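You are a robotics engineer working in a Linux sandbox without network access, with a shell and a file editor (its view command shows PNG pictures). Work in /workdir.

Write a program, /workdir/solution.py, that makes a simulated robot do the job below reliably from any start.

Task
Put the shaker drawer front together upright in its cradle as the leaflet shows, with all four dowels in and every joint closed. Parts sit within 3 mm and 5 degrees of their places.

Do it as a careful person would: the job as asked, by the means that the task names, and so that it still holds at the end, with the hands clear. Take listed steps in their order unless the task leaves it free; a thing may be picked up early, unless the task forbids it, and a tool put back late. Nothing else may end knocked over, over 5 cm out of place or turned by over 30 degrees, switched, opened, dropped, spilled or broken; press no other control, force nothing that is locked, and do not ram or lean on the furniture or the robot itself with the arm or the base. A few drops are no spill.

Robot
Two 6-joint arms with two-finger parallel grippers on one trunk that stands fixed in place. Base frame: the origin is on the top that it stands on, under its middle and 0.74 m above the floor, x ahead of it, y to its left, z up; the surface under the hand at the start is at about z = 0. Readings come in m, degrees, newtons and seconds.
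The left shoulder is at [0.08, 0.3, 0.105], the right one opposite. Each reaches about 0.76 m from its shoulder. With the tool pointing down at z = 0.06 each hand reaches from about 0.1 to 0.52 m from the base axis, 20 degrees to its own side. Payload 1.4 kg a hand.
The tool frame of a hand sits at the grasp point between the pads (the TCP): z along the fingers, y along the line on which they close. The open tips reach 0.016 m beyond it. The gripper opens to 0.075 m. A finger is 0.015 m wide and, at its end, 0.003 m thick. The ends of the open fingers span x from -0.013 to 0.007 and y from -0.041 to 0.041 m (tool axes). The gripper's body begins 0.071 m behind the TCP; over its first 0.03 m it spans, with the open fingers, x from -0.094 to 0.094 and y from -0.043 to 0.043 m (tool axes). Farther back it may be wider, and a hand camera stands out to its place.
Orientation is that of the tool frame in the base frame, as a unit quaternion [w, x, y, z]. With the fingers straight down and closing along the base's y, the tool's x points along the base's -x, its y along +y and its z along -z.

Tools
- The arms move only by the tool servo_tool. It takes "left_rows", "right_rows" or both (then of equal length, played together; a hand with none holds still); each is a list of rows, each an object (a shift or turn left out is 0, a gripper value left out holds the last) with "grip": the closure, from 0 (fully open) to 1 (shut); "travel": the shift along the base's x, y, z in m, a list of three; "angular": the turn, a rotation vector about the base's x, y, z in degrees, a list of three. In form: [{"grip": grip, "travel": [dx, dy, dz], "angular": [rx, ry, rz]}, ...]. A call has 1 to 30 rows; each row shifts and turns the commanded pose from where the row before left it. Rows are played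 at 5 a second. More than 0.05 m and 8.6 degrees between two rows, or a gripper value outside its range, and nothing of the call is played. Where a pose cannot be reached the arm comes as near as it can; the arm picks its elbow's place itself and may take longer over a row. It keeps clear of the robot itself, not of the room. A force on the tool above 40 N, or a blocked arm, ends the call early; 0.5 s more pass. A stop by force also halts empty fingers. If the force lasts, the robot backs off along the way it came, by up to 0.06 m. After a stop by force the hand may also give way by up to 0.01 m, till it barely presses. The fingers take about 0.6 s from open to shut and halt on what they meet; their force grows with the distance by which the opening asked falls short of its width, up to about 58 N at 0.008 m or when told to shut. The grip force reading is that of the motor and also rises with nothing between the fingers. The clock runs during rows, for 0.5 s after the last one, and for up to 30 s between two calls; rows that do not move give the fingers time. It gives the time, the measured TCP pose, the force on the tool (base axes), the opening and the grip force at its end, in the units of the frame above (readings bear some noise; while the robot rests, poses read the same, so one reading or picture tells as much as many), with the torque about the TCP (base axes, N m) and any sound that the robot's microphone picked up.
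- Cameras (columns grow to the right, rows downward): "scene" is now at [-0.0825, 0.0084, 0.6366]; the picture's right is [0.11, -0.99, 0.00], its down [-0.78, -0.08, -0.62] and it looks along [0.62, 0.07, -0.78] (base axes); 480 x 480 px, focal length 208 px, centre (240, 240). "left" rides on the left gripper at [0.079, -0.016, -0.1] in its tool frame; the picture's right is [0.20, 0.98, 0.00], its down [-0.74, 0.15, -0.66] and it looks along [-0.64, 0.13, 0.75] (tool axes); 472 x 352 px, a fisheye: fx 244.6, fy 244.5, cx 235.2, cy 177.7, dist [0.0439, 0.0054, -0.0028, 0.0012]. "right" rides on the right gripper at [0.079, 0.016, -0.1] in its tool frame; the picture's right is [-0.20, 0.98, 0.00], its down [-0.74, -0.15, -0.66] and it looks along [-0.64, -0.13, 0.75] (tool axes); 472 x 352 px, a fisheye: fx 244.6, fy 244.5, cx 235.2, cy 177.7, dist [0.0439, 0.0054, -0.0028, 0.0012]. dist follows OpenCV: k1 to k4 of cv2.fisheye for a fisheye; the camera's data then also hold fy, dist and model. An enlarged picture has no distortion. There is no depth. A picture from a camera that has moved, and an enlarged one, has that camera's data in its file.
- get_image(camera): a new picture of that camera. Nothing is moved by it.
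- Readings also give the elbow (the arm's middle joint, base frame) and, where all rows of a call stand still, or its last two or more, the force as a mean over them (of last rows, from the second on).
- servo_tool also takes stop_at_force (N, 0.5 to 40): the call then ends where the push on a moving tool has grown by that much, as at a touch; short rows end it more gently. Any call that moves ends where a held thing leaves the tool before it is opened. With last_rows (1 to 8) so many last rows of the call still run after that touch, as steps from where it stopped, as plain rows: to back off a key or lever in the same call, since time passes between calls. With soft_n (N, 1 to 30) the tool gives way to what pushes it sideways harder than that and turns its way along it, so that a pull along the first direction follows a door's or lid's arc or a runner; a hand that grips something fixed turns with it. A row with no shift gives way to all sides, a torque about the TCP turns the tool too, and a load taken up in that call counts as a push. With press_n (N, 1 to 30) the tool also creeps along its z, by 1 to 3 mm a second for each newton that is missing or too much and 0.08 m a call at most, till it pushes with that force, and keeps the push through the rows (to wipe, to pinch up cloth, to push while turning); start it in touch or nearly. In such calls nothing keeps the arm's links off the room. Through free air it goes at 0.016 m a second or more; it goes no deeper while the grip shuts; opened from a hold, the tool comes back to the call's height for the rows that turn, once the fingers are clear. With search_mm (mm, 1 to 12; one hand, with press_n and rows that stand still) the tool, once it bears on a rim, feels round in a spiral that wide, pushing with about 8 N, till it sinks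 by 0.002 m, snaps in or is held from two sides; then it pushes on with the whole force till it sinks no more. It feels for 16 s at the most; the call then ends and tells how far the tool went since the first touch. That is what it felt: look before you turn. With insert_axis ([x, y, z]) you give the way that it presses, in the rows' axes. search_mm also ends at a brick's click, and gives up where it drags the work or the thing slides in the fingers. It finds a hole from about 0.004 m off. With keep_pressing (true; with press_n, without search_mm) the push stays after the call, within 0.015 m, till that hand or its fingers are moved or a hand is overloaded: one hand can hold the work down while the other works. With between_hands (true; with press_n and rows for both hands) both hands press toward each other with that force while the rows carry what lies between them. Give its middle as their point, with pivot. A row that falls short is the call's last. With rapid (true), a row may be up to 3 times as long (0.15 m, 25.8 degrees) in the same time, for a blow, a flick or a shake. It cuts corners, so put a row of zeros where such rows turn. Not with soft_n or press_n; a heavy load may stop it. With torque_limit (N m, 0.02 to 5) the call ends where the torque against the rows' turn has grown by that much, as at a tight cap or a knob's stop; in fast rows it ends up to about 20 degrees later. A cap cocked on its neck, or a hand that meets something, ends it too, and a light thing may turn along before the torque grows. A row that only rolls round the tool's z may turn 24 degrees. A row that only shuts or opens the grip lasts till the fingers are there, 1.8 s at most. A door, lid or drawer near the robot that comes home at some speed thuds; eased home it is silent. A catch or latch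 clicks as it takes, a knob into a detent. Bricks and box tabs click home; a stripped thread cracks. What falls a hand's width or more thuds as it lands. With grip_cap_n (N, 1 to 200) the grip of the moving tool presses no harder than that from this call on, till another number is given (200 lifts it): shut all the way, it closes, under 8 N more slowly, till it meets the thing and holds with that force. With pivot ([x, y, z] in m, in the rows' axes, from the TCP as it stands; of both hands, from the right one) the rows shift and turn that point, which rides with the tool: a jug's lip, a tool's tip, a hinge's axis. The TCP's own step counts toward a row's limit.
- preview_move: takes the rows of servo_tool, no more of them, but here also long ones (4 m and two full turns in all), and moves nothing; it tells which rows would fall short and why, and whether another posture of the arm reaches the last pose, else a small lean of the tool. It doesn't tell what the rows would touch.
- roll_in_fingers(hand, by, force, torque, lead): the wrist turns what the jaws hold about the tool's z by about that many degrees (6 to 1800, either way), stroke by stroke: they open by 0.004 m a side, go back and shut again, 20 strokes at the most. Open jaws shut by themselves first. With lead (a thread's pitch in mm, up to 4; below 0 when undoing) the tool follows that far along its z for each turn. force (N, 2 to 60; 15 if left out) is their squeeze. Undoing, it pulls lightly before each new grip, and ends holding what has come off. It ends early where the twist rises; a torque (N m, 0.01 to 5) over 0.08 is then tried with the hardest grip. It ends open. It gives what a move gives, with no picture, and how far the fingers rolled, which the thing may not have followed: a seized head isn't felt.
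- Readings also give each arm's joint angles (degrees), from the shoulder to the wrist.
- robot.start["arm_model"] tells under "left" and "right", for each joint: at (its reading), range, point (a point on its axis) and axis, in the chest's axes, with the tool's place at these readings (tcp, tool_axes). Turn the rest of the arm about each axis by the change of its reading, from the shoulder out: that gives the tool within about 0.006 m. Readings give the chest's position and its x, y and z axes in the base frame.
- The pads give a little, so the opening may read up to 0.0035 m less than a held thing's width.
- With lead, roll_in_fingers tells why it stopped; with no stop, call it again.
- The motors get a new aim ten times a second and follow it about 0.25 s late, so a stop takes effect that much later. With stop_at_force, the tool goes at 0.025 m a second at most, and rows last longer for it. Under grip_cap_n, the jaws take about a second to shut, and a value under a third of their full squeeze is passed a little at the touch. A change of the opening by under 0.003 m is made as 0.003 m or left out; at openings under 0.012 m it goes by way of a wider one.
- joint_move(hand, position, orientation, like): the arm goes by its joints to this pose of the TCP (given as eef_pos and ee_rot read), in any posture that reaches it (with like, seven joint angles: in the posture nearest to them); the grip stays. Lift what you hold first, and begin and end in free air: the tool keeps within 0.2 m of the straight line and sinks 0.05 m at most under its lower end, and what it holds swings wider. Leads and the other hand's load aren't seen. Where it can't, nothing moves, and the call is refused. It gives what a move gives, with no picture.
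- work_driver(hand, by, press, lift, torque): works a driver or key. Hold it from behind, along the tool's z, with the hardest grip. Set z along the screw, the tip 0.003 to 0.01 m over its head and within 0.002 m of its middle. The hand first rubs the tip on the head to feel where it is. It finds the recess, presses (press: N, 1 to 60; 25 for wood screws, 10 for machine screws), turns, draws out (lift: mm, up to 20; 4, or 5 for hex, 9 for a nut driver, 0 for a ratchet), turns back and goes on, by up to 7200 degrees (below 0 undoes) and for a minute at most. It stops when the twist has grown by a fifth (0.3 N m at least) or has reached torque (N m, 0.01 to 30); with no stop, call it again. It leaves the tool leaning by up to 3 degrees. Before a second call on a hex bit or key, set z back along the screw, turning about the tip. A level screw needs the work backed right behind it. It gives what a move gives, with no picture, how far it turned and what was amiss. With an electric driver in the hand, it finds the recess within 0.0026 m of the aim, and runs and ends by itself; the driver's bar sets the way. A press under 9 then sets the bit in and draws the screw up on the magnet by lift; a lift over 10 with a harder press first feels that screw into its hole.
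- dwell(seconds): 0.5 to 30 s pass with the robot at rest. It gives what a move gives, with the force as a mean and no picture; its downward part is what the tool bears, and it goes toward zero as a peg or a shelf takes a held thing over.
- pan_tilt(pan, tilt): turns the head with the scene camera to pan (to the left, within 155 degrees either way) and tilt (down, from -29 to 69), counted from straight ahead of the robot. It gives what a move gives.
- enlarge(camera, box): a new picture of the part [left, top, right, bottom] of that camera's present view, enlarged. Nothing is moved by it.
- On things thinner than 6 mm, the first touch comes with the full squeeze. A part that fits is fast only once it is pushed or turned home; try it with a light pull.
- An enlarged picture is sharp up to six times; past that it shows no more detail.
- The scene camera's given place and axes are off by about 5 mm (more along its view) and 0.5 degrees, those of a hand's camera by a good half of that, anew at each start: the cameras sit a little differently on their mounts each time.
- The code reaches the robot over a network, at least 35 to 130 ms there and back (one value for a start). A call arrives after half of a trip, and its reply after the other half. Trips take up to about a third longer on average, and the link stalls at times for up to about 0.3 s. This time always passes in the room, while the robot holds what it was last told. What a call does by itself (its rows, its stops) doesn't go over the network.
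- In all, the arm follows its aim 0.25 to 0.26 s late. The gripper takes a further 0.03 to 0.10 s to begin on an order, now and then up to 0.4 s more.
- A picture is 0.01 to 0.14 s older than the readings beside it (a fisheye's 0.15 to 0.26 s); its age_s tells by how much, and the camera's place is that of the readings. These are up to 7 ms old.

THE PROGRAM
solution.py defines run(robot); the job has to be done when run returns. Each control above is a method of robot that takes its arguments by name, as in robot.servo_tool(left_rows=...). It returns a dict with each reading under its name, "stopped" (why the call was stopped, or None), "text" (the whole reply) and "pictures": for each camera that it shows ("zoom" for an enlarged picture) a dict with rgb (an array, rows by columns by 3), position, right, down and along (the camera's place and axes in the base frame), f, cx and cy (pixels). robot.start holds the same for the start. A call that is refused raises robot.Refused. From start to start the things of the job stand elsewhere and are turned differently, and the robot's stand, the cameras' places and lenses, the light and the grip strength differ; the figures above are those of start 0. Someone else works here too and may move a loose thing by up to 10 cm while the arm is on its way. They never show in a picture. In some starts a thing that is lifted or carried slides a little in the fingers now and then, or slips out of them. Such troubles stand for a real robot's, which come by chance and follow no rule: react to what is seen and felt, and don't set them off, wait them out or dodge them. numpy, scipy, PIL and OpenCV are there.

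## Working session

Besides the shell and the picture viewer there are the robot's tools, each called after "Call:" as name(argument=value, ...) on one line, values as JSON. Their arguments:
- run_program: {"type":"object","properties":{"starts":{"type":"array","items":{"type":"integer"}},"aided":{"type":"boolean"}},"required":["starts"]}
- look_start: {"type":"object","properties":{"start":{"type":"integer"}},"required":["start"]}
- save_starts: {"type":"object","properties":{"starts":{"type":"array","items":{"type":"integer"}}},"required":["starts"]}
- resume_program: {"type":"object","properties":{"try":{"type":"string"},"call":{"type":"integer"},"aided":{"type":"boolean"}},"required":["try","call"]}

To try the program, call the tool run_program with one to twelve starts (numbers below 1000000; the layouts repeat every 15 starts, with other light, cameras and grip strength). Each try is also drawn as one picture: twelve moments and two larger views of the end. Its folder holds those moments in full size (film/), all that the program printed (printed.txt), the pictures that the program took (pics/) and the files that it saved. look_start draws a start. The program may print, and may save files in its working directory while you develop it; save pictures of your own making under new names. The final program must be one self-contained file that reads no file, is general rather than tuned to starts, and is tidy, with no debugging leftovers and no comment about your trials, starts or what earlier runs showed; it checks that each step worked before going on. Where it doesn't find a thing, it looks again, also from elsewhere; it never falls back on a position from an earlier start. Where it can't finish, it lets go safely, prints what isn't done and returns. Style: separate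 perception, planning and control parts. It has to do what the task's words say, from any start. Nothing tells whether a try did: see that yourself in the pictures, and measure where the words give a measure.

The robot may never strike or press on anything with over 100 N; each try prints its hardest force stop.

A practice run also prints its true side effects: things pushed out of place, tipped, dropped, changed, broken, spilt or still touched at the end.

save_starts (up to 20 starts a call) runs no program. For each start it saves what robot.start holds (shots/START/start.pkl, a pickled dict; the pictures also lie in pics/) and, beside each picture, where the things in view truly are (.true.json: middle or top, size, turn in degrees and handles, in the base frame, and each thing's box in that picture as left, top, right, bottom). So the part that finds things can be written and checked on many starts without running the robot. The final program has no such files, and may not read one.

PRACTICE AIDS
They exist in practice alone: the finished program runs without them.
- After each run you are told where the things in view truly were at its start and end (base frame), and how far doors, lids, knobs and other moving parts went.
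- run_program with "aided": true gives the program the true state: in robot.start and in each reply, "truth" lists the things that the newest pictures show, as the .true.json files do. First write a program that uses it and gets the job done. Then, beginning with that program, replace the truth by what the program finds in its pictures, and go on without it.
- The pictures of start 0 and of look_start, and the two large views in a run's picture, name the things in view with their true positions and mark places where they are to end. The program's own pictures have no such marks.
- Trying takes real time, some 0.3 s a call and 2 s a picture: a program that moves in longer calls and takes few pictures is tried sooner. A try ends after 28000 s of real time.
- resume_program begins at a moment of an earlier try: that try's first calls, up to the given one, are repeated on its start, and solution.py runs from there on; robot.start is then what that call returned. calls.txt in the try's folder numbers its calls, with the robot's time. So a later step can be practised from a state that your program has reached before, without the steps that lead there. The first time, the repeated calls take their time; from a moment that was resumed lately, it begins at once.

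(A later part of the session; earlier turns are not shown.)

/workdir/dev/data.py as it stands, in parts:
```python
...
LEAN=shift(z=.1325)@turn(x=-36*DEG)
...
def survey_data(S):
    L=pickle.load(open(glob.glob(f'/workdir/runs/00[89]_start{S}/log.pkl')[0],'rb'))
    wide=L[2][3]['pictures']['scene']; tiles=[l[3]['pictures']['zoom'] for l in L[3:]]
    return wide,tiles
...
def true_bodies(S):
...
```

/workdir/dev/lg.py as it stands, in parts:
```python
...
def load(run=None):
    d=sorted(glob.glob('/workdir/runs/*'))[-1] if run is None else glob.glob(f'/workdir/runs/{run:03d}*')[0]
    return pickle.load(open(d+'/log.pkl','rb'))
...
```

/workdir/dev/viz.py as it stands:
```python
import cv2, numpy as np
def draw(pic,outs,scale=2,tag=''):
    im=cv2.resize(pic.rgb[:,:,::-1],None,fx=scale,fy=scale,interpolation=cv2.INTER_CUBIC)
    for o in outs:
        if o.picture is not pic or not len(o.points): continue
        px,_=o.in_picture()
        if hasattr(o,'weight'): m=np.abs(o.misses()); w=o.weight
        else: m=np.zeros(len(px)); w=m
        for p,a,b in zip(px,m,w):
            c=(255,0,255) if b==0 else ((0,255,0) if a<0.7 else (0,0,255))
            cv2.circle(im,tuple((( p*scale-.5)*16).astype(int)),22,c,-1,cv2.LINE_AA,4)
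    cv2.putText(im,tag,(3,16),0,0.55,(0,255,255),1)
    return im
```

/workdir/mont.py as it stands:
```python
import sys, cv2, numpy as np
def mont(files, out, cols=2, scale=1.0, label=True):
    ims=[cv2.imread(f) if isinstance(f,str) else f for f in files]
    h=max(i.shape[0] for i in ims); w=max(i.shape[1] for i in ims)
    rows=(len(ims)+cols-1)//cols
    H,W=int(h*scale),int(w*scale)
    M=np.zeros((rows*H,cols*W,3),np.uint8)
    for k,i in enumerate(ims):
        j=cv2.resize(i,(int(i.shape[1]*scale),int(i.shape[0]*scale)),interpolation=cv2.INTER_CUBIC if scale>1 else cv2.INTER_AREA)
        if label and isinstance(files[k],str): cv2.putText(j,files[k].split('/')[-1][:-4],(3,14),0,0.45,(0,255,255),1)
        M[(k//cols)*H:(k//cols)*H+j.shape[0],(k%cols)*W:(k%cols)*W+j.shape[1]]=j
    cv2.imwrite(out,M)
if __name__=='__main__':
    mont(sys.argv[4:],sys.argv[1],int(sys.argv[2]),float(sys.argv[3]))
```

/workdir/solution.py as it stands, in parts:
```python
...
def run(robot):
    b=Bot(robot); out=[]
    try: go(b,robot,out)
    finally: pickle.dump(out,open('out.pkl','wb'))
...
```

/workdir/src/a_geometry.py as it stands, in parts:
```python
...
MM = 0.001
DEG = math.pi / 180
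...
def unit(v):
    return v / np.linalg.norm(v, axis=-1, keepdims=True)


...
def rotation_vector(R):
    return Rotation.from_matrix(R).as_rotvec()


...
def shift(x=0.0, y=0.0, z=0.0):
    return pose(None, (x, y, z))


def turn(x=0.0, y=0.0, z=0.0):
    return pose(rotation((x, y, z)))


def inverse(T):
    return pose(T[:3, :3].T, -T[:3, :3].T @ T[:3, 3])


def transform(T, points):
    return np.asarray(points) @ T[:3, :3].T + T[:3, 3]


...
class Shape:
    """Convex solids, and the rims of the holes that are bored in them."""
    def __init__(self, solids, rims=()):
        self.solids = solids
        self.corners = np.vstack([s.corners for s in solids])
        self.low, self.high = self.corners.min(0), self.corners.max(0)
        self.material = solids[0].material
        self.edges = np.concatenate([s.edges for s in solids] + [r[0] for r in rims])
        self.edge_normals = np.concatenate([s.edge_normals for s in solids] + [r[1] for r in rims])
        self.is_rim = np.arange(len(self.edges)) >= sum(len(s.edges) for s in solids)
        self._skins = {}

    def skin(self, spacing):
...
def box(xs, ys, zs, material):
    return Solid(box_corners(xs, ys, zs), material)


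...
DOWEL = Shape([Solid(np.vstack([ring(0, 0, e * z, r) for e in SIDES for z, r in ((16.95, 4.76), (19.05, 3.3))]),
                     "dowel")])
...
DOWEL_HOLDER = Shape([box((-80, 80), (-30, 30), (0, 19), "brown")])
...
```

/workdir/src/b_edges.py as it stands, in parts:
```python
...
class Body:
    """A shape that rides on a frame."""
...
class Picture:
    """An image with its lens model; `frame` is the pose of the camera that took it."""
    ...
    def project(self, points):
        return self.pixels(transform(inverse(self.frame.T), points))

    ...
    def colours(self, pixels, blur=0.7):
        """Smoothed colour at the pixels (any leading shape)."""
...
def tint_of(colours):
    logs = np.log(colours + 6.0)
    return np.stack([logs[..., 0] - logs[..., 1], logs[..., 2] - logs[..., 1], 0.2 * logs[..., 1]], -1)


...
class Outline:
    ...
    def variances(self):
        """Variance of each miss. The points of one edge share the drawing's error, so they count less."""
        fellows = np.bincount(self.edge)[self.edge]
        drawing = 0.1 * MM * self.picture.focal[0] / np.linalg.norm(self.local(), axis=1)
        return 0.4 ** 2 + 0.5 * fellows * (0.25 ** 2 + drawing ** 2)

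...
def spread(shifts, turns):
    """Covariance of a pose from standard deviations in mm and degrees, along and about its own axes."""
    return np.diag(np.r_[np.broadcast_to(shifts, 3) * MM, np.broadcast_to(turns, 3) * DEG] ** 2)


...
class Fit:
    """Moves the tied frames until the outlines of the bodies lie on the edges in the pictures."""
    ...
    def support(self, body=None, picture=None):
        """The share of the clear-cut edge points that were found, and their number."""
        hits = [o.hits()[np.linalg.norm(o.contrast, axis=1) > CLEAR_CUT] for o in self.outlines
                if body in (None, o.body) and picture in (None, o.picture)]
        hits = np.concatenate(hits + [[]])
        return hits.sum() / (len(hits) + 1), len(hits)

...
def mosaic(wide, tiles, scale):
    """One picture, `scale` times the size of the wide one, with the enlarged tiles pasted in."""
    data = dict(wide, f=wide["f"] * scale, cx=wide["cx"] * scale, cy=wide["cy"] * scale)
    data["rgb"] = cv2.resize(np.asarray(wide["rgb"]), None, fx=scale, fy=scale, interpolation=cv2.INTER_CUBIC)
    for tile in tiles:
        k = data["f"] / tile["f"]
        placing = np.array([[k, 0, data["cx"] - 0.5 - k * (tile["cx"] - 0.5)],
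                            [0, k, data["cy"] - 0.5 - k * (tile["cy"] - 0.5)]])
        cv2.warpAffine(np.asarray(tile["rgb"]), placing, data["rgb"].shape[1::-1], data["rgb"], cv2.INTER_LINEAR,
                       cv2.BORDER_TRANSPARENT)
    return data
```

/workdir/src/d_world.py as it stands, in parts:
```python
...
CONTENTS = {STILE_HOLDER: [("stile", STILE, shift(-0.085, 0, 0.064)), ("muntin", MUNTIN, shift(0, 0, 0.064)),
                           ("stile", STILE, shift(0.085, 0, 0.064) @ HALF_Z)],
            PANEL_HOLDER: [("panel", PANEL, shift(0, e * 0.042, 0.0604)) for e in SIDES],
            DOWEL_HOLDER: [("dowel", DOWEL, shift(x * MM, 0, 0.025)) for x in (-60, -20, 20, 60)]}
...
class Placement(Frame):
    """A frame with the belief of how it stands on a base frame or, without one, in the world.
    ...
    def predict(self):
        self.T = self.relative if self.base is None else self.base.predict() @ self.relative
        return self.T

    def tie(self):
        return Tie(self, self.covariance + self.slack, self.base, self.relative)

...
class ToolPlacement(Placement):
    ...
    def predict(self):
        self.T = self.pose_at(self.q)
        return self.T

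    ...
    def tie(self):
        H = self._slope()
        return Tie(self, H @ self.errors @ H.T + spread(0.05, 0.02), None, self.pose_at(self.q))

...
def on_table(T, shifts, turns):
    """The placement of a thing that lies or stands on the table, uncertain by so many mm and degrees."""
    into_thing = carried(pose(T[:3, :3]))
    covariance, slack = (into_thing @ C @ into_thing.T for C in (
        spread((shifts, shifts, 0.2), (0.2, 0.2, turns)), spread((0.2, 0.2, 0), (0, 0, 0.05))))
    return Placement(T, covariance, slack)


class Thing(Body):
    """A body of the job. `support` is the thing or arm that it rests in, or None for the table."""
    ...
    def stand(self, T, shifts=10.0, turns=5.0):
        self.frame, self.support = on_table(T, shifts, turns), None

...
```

View /workdir/view/a.png

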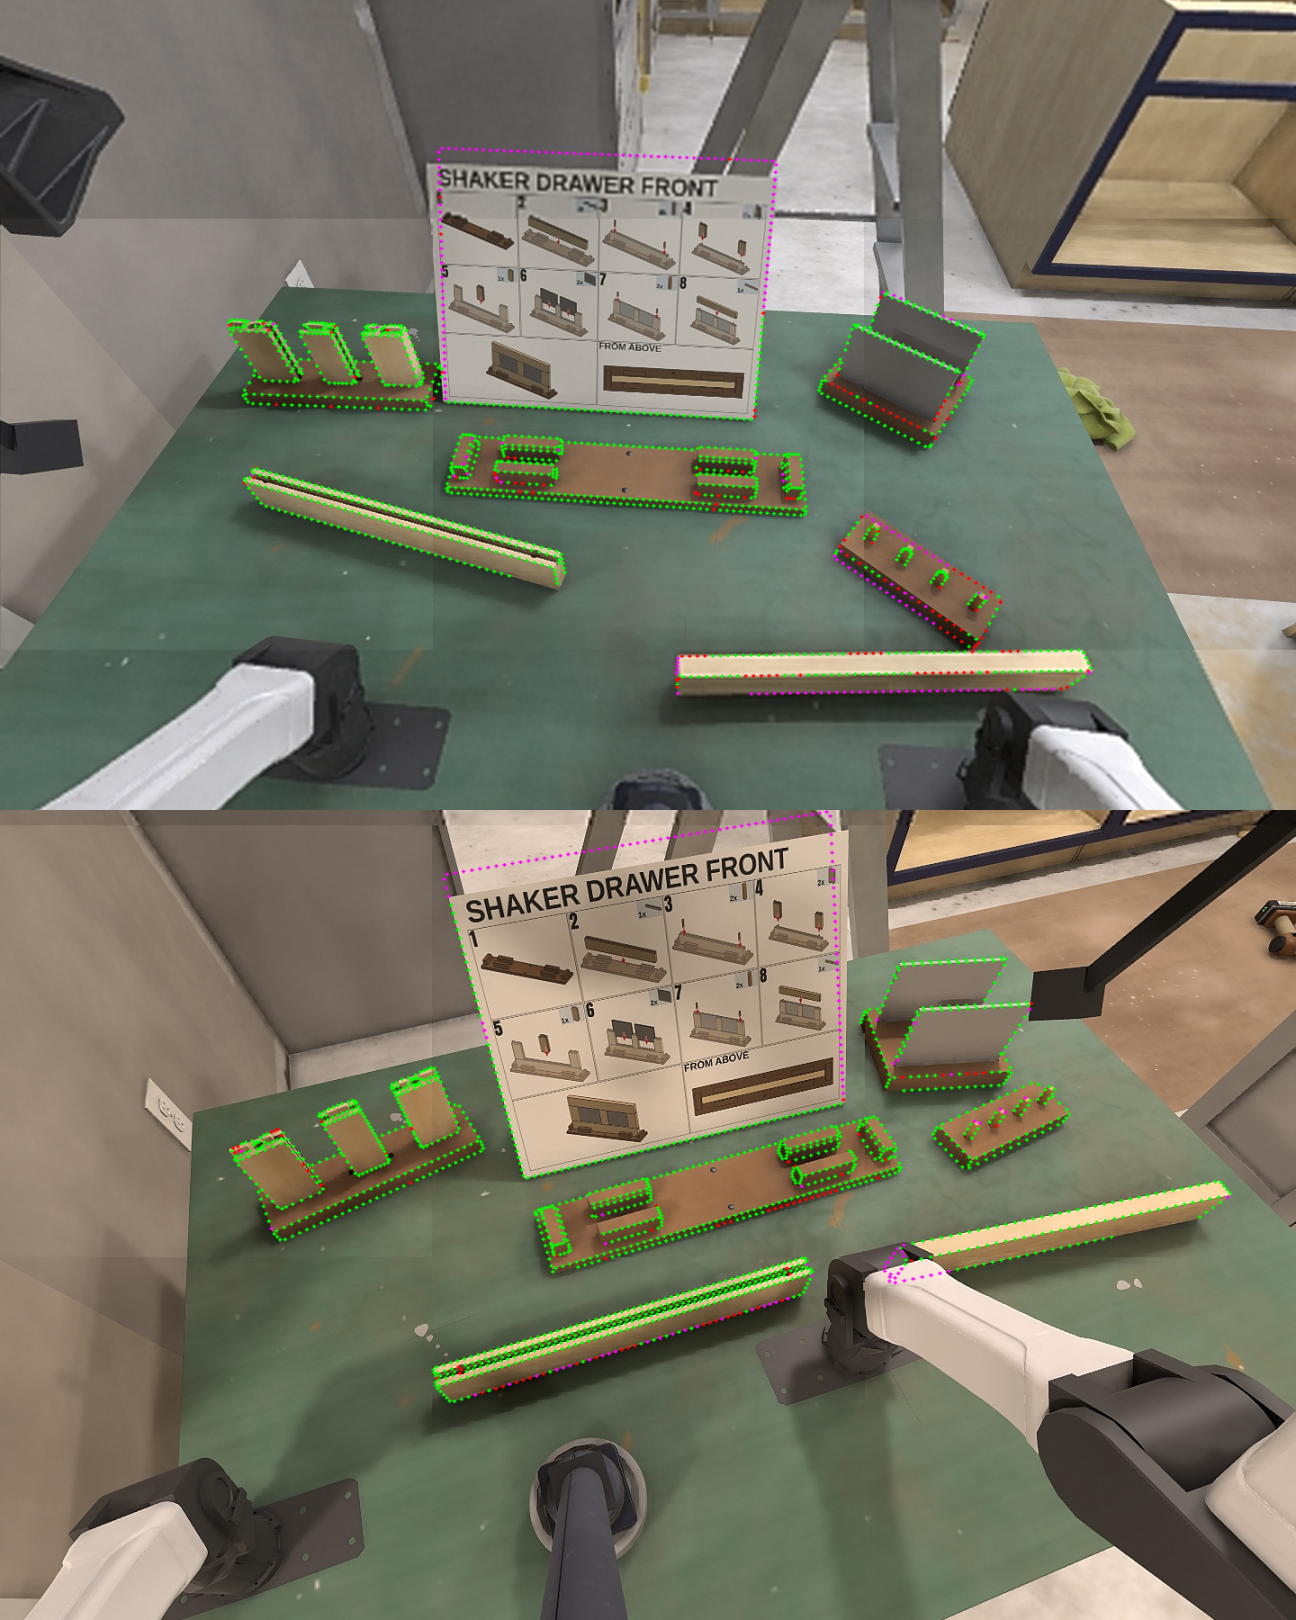

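```bash
cd /workdir/dev && cat > t.py <<'E'
from data import *
from e_space import *
from viz import draw
np.set_printoptions(precision=1,suppress=True,linewidth=170)
found=pickle.load(open('search.pkl','rb'))
ims=[]
for S in (4,5,6,1):
    p=Picture(mosaic(*survey_data(S),3))
    T=found[S,'dowel holder']; h=Thing('h',DOWEL_HOLDER); h.stand(T); ds=[Body('d',DOWEL,h.frame,at) for _,_,at in CONTENTS[DOWEL_HOLDER]]
    c=p.project(T[:3,3]).astype(int)
    for reaches in ((20,),(20,14,9,6,4,3,2)):
        h.frame.predict()
        f=Fit([(p,[h]+ds)],[h]+ds,[h.frame.tie()]).run(reaches); print(S,f.support(h))
        ims.append(draw(p,f.outlines,3)[3*c[1]-250:3*c[1]+200,3*c[0]-300:3*c[0]+300])
mont(ims,'/workdir/view/a.png',2,1)
for S in (0,1,2,4,5,6,8):
    p=Picture(mosaic(*survey_data(S),3)); b=[b for b in true_bodies(S) if b.shape is LEAFLET][0]; B=b.T@inverse(LEAN)
    sh=Shape([box((-210,210),(-1,1),(0,297),'paper')]); f=Placement(B@shift(y=-.095)@turn(x=-27*DEG),spread(8,(4,1,1)),0); l=Body('l',sh,f)
    fit=Fit([(p,[l])],[l],[f.tie()]).run((14,9,6,4,3,2)); D=inverse(B)@f.T; print(S,D[:3,3]*1000,rotation_vector(D[:3,:3])/DEG,fit.support())
E
python t.py
```

```text
4 (np.float64(0.26666666666666666), 59)
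4 (np.float64(0.2), 59)
5 (np.float64(0.37735849056603776), 52)
5 (np.float64(0.8), 39)
6 (np.float64(0.64), 49)
6 (np.float64(0.9473684210526315), 37)
1 (np.float64(0.21153846153846154), 51)
1 (np.float64(0.8), 44)
0 [   1.5 -105.7    5.1] [-30.1  -0.4   0.2] (np.float64(0.5761589403973509), 150)
1 [ -2.5 -96.4  -1.3] [-30.    0.3   0. ] (np.float64(0.5263157894736842), 132)
2 [  3.7 -95.   -1.4] [-30.   -0.1  -0. ] (np.float64(0.42857142857142855), 97)
4 [ -0.7 -96.8   3.7] [-29.8   0.5  -0.1] (np.float64(0.5508982035928144), 166)
5 [ -0.4 -98.7   2.3] [-29.7   0.3  -0.2] (np.float64(0.5632183908045977), 173)
6 [ -3.7 -99.2   3.2] [-30.2  -0.3   0.2] (np.float64(0.5597826086956522), 183)
8 [ -3.  -88.9  -0.3] [-29.8  -0.6   0.5] (np.float64(0.5419847328244275), 130)
```

View /workdir/view/a.png

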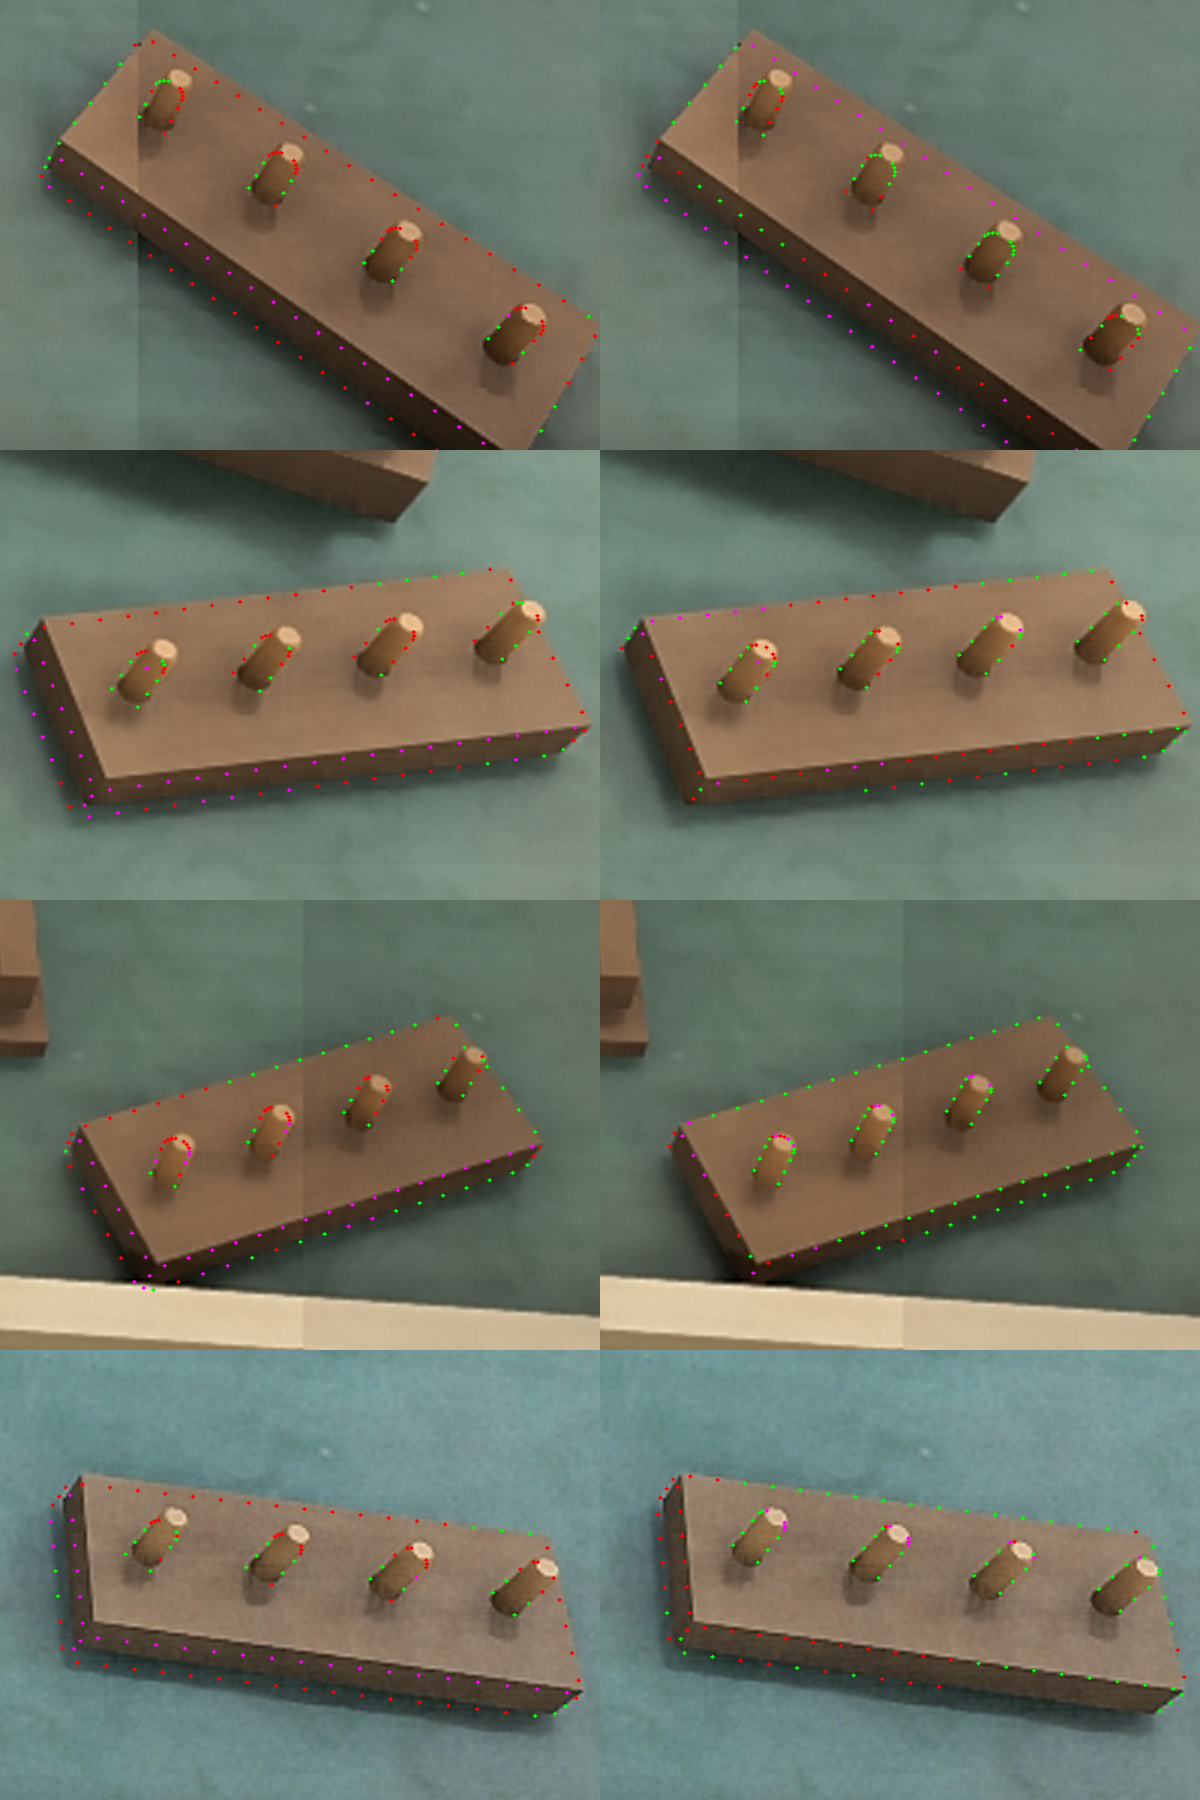

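```bash
cd /workdir && python - <<'E'
s=open('/workdir/src/b_edges.py').read()
s=s.replace('''        fellows = np.bincount(self.edge)[self.edge]
''','''        group = np.where(self.body.shape.is_short[self.edge], 0, self.edge + 1)
        fellows = np.bincount(group)[group]
''')
s=s.replace('''        cv2.warpAffine(np.asarray(tile["rgb"]), placing, data["rgb"].shape[1::-1], data["rgb"], cv2.INTER_LINEAR,
                       cv2.BORDER_TRANSPARENT)
''','''        pasted = data["rgb"].copy()
        cv2.warpAffine(np.asarray(tile["rgb"]), placing, pasted.shape[1::-1], pasted, cv2.INTER_LINEAR,
                       cv2.BORDER_TRANSPARENT)
        covered = (pasted != data["rgb"]).any(2)
        exposure = data["rgb"][covered].mean(0) / pasted[covered].mean(0)
        data["rgb"][covered] = np.minimum(pasted[covered] * exposure + 0.5, 255)
''')
open('/workdir/src/b_edges.py','w').write(s)
s=open('/workdir/src/a_geometry.py').read()
s=s.replace('''        self._skins = {}
''','''        self.is_short = np.linalg.norm(self.edges[:, 0] - self.edges[:, 1], axis=1) < 3 * MM
        self._skins = {}
''')
open('/workdir/src/a_geometry.py','w').write(s)
E
cd dev && cat > t.py <<'E'
from data import *
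from e_space import *
from viz import draw
np.set_printoptions(precision=2,suppress=True,linewidth=170)
found=pickle.load(open('search.pkl','rb'))
ims=[]; A=[]
for S in (0,1,3,4,5,6,8,9,10,11,12):
    p=Picture(mosaic(*survey_data(S),3))
    T=found[S,'dowel holder']; h=Thing('h',DOWEL_HOLDER); h.stand(T); ds=[Body('d',DOWEL,h.frame,at) for _,_,at in CONTENTS[DOWEL_HOLDER]]
    f=Fit([(p,[h])],[h]+ds,[h.frame.tie()]).run((20,14,9,6,4,3,2))
    e=inverse(h.T)@np.r_[p.given[:3,3],1]; v=unit(e[:3]*[1,1,0])*.0047
    g=lambda pts:np.median(tint_of(p.colours(p.project(transform(h.T,pts)),.5)),axis=0)
    tab=g([[x,.06,0] for x in(-.06,-.02,.02,.06)])
    r=[g([[x,0,.044] for x in(-.06,-.02,.02,.06)])-tab,g([v+[x,0,.033] for x in(-.06,-.02,.02,.06)])-tab,g([[x,.015,.019] for x in(-.04,0,.04)])-tab]; A.append(r)
    print(S,np.round(f.support(h),2),*r)
print(np.median(A,0))
for S in (0,1,4,5,6,3):
    p=Picture(mosaic(*survey_data(S),3)); B=found[S,'leaflet']@inverse(LEAN)
    sh=Shape([box((-210,210),(-1,1),(0,297),'paper')]); f=on_table(B@shift(y=-.0965)@turn(x=-30*DEG),10,5); l=Body('l',sh,f)
    fit=Fit([(p,[l])],[l],[f.tie()]).run((14,9,6,4,3,2)); c=p.project(transform(f.T,[0,0,.15])).astype(int)
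    ims.append(draw(p,fit.outlines,1)[c[1]-200:c[1]+200,c[0]-250:c[0]+250])
mont(ims,'/workdir/view/a.png',3,1)
E
python t.py
```

```text
0 [ 0.86 48.  ] [ 0.37 -0.18  0.09] [ 0.51 -0.4  -0.04] [ 0.4  -0.17  0.01]
1 [ 0.82 48.  ] [ 0.4  -0.18  0.05] [ 0.52 -0.39 -0.08] [ 0.4  -0.15 -0.04]
3 [ 0.97 31.  ] [ 0.39 -0.14  0.17] [ 0.51 -0.33  0.03] [ 0.42 -0.14  0.09]
4 [ 0.98 59.  ] [ 0.4  -0.22  0.05] [ 0.52 -0.38 -0.09] [ 0.42 -0.15 -0.02]
5 [ 0.92 52.  ] [ 0.4  -0.19  0.09] [ 0.53 -0.41 -0.07] [ 0.39 -0.17  0.06]
6 [ 0.96 45.  ] [ 0.41 -0.21  0.06] [ 0.55 -0.39 -0.07] [ 0.44 -0.16 -0.02]
8 [ 0.96 48.  ] [ 0.39 -0.2   0.05] [ 0.53 -0.35 -0.07] [ 0.43 -0.15 -0.03]
9 [ 0.98 51.  ] [ 0.41 -0.19  0.09] [ 0.56 -0.42 -0.1 ] [ 0.42 -0.18  0.01]
10 [ 0.93 44.  ] [ 0.41 -0.18  0.06] [ 0.55 -0.38 -0.11] [ 0.41 -0.17  0.02]
11 [ 0.42 47.  ] [ 0.42 -0.14  0.26] [ 0.57 -0.38  0.11] [ 0.45 -0.07  0.17]
12 [ 0.98 53.  ] [ 0.39 -0.19  0.08] [ 0.54 -0.41 -0.05] [ 0.42 -0.16 -0.01]
[[ 0.4  -0.19  0.08]
 [ 0.53 -0.39 -0.07]
 [ 0.42 -0.16  0.01]]
```

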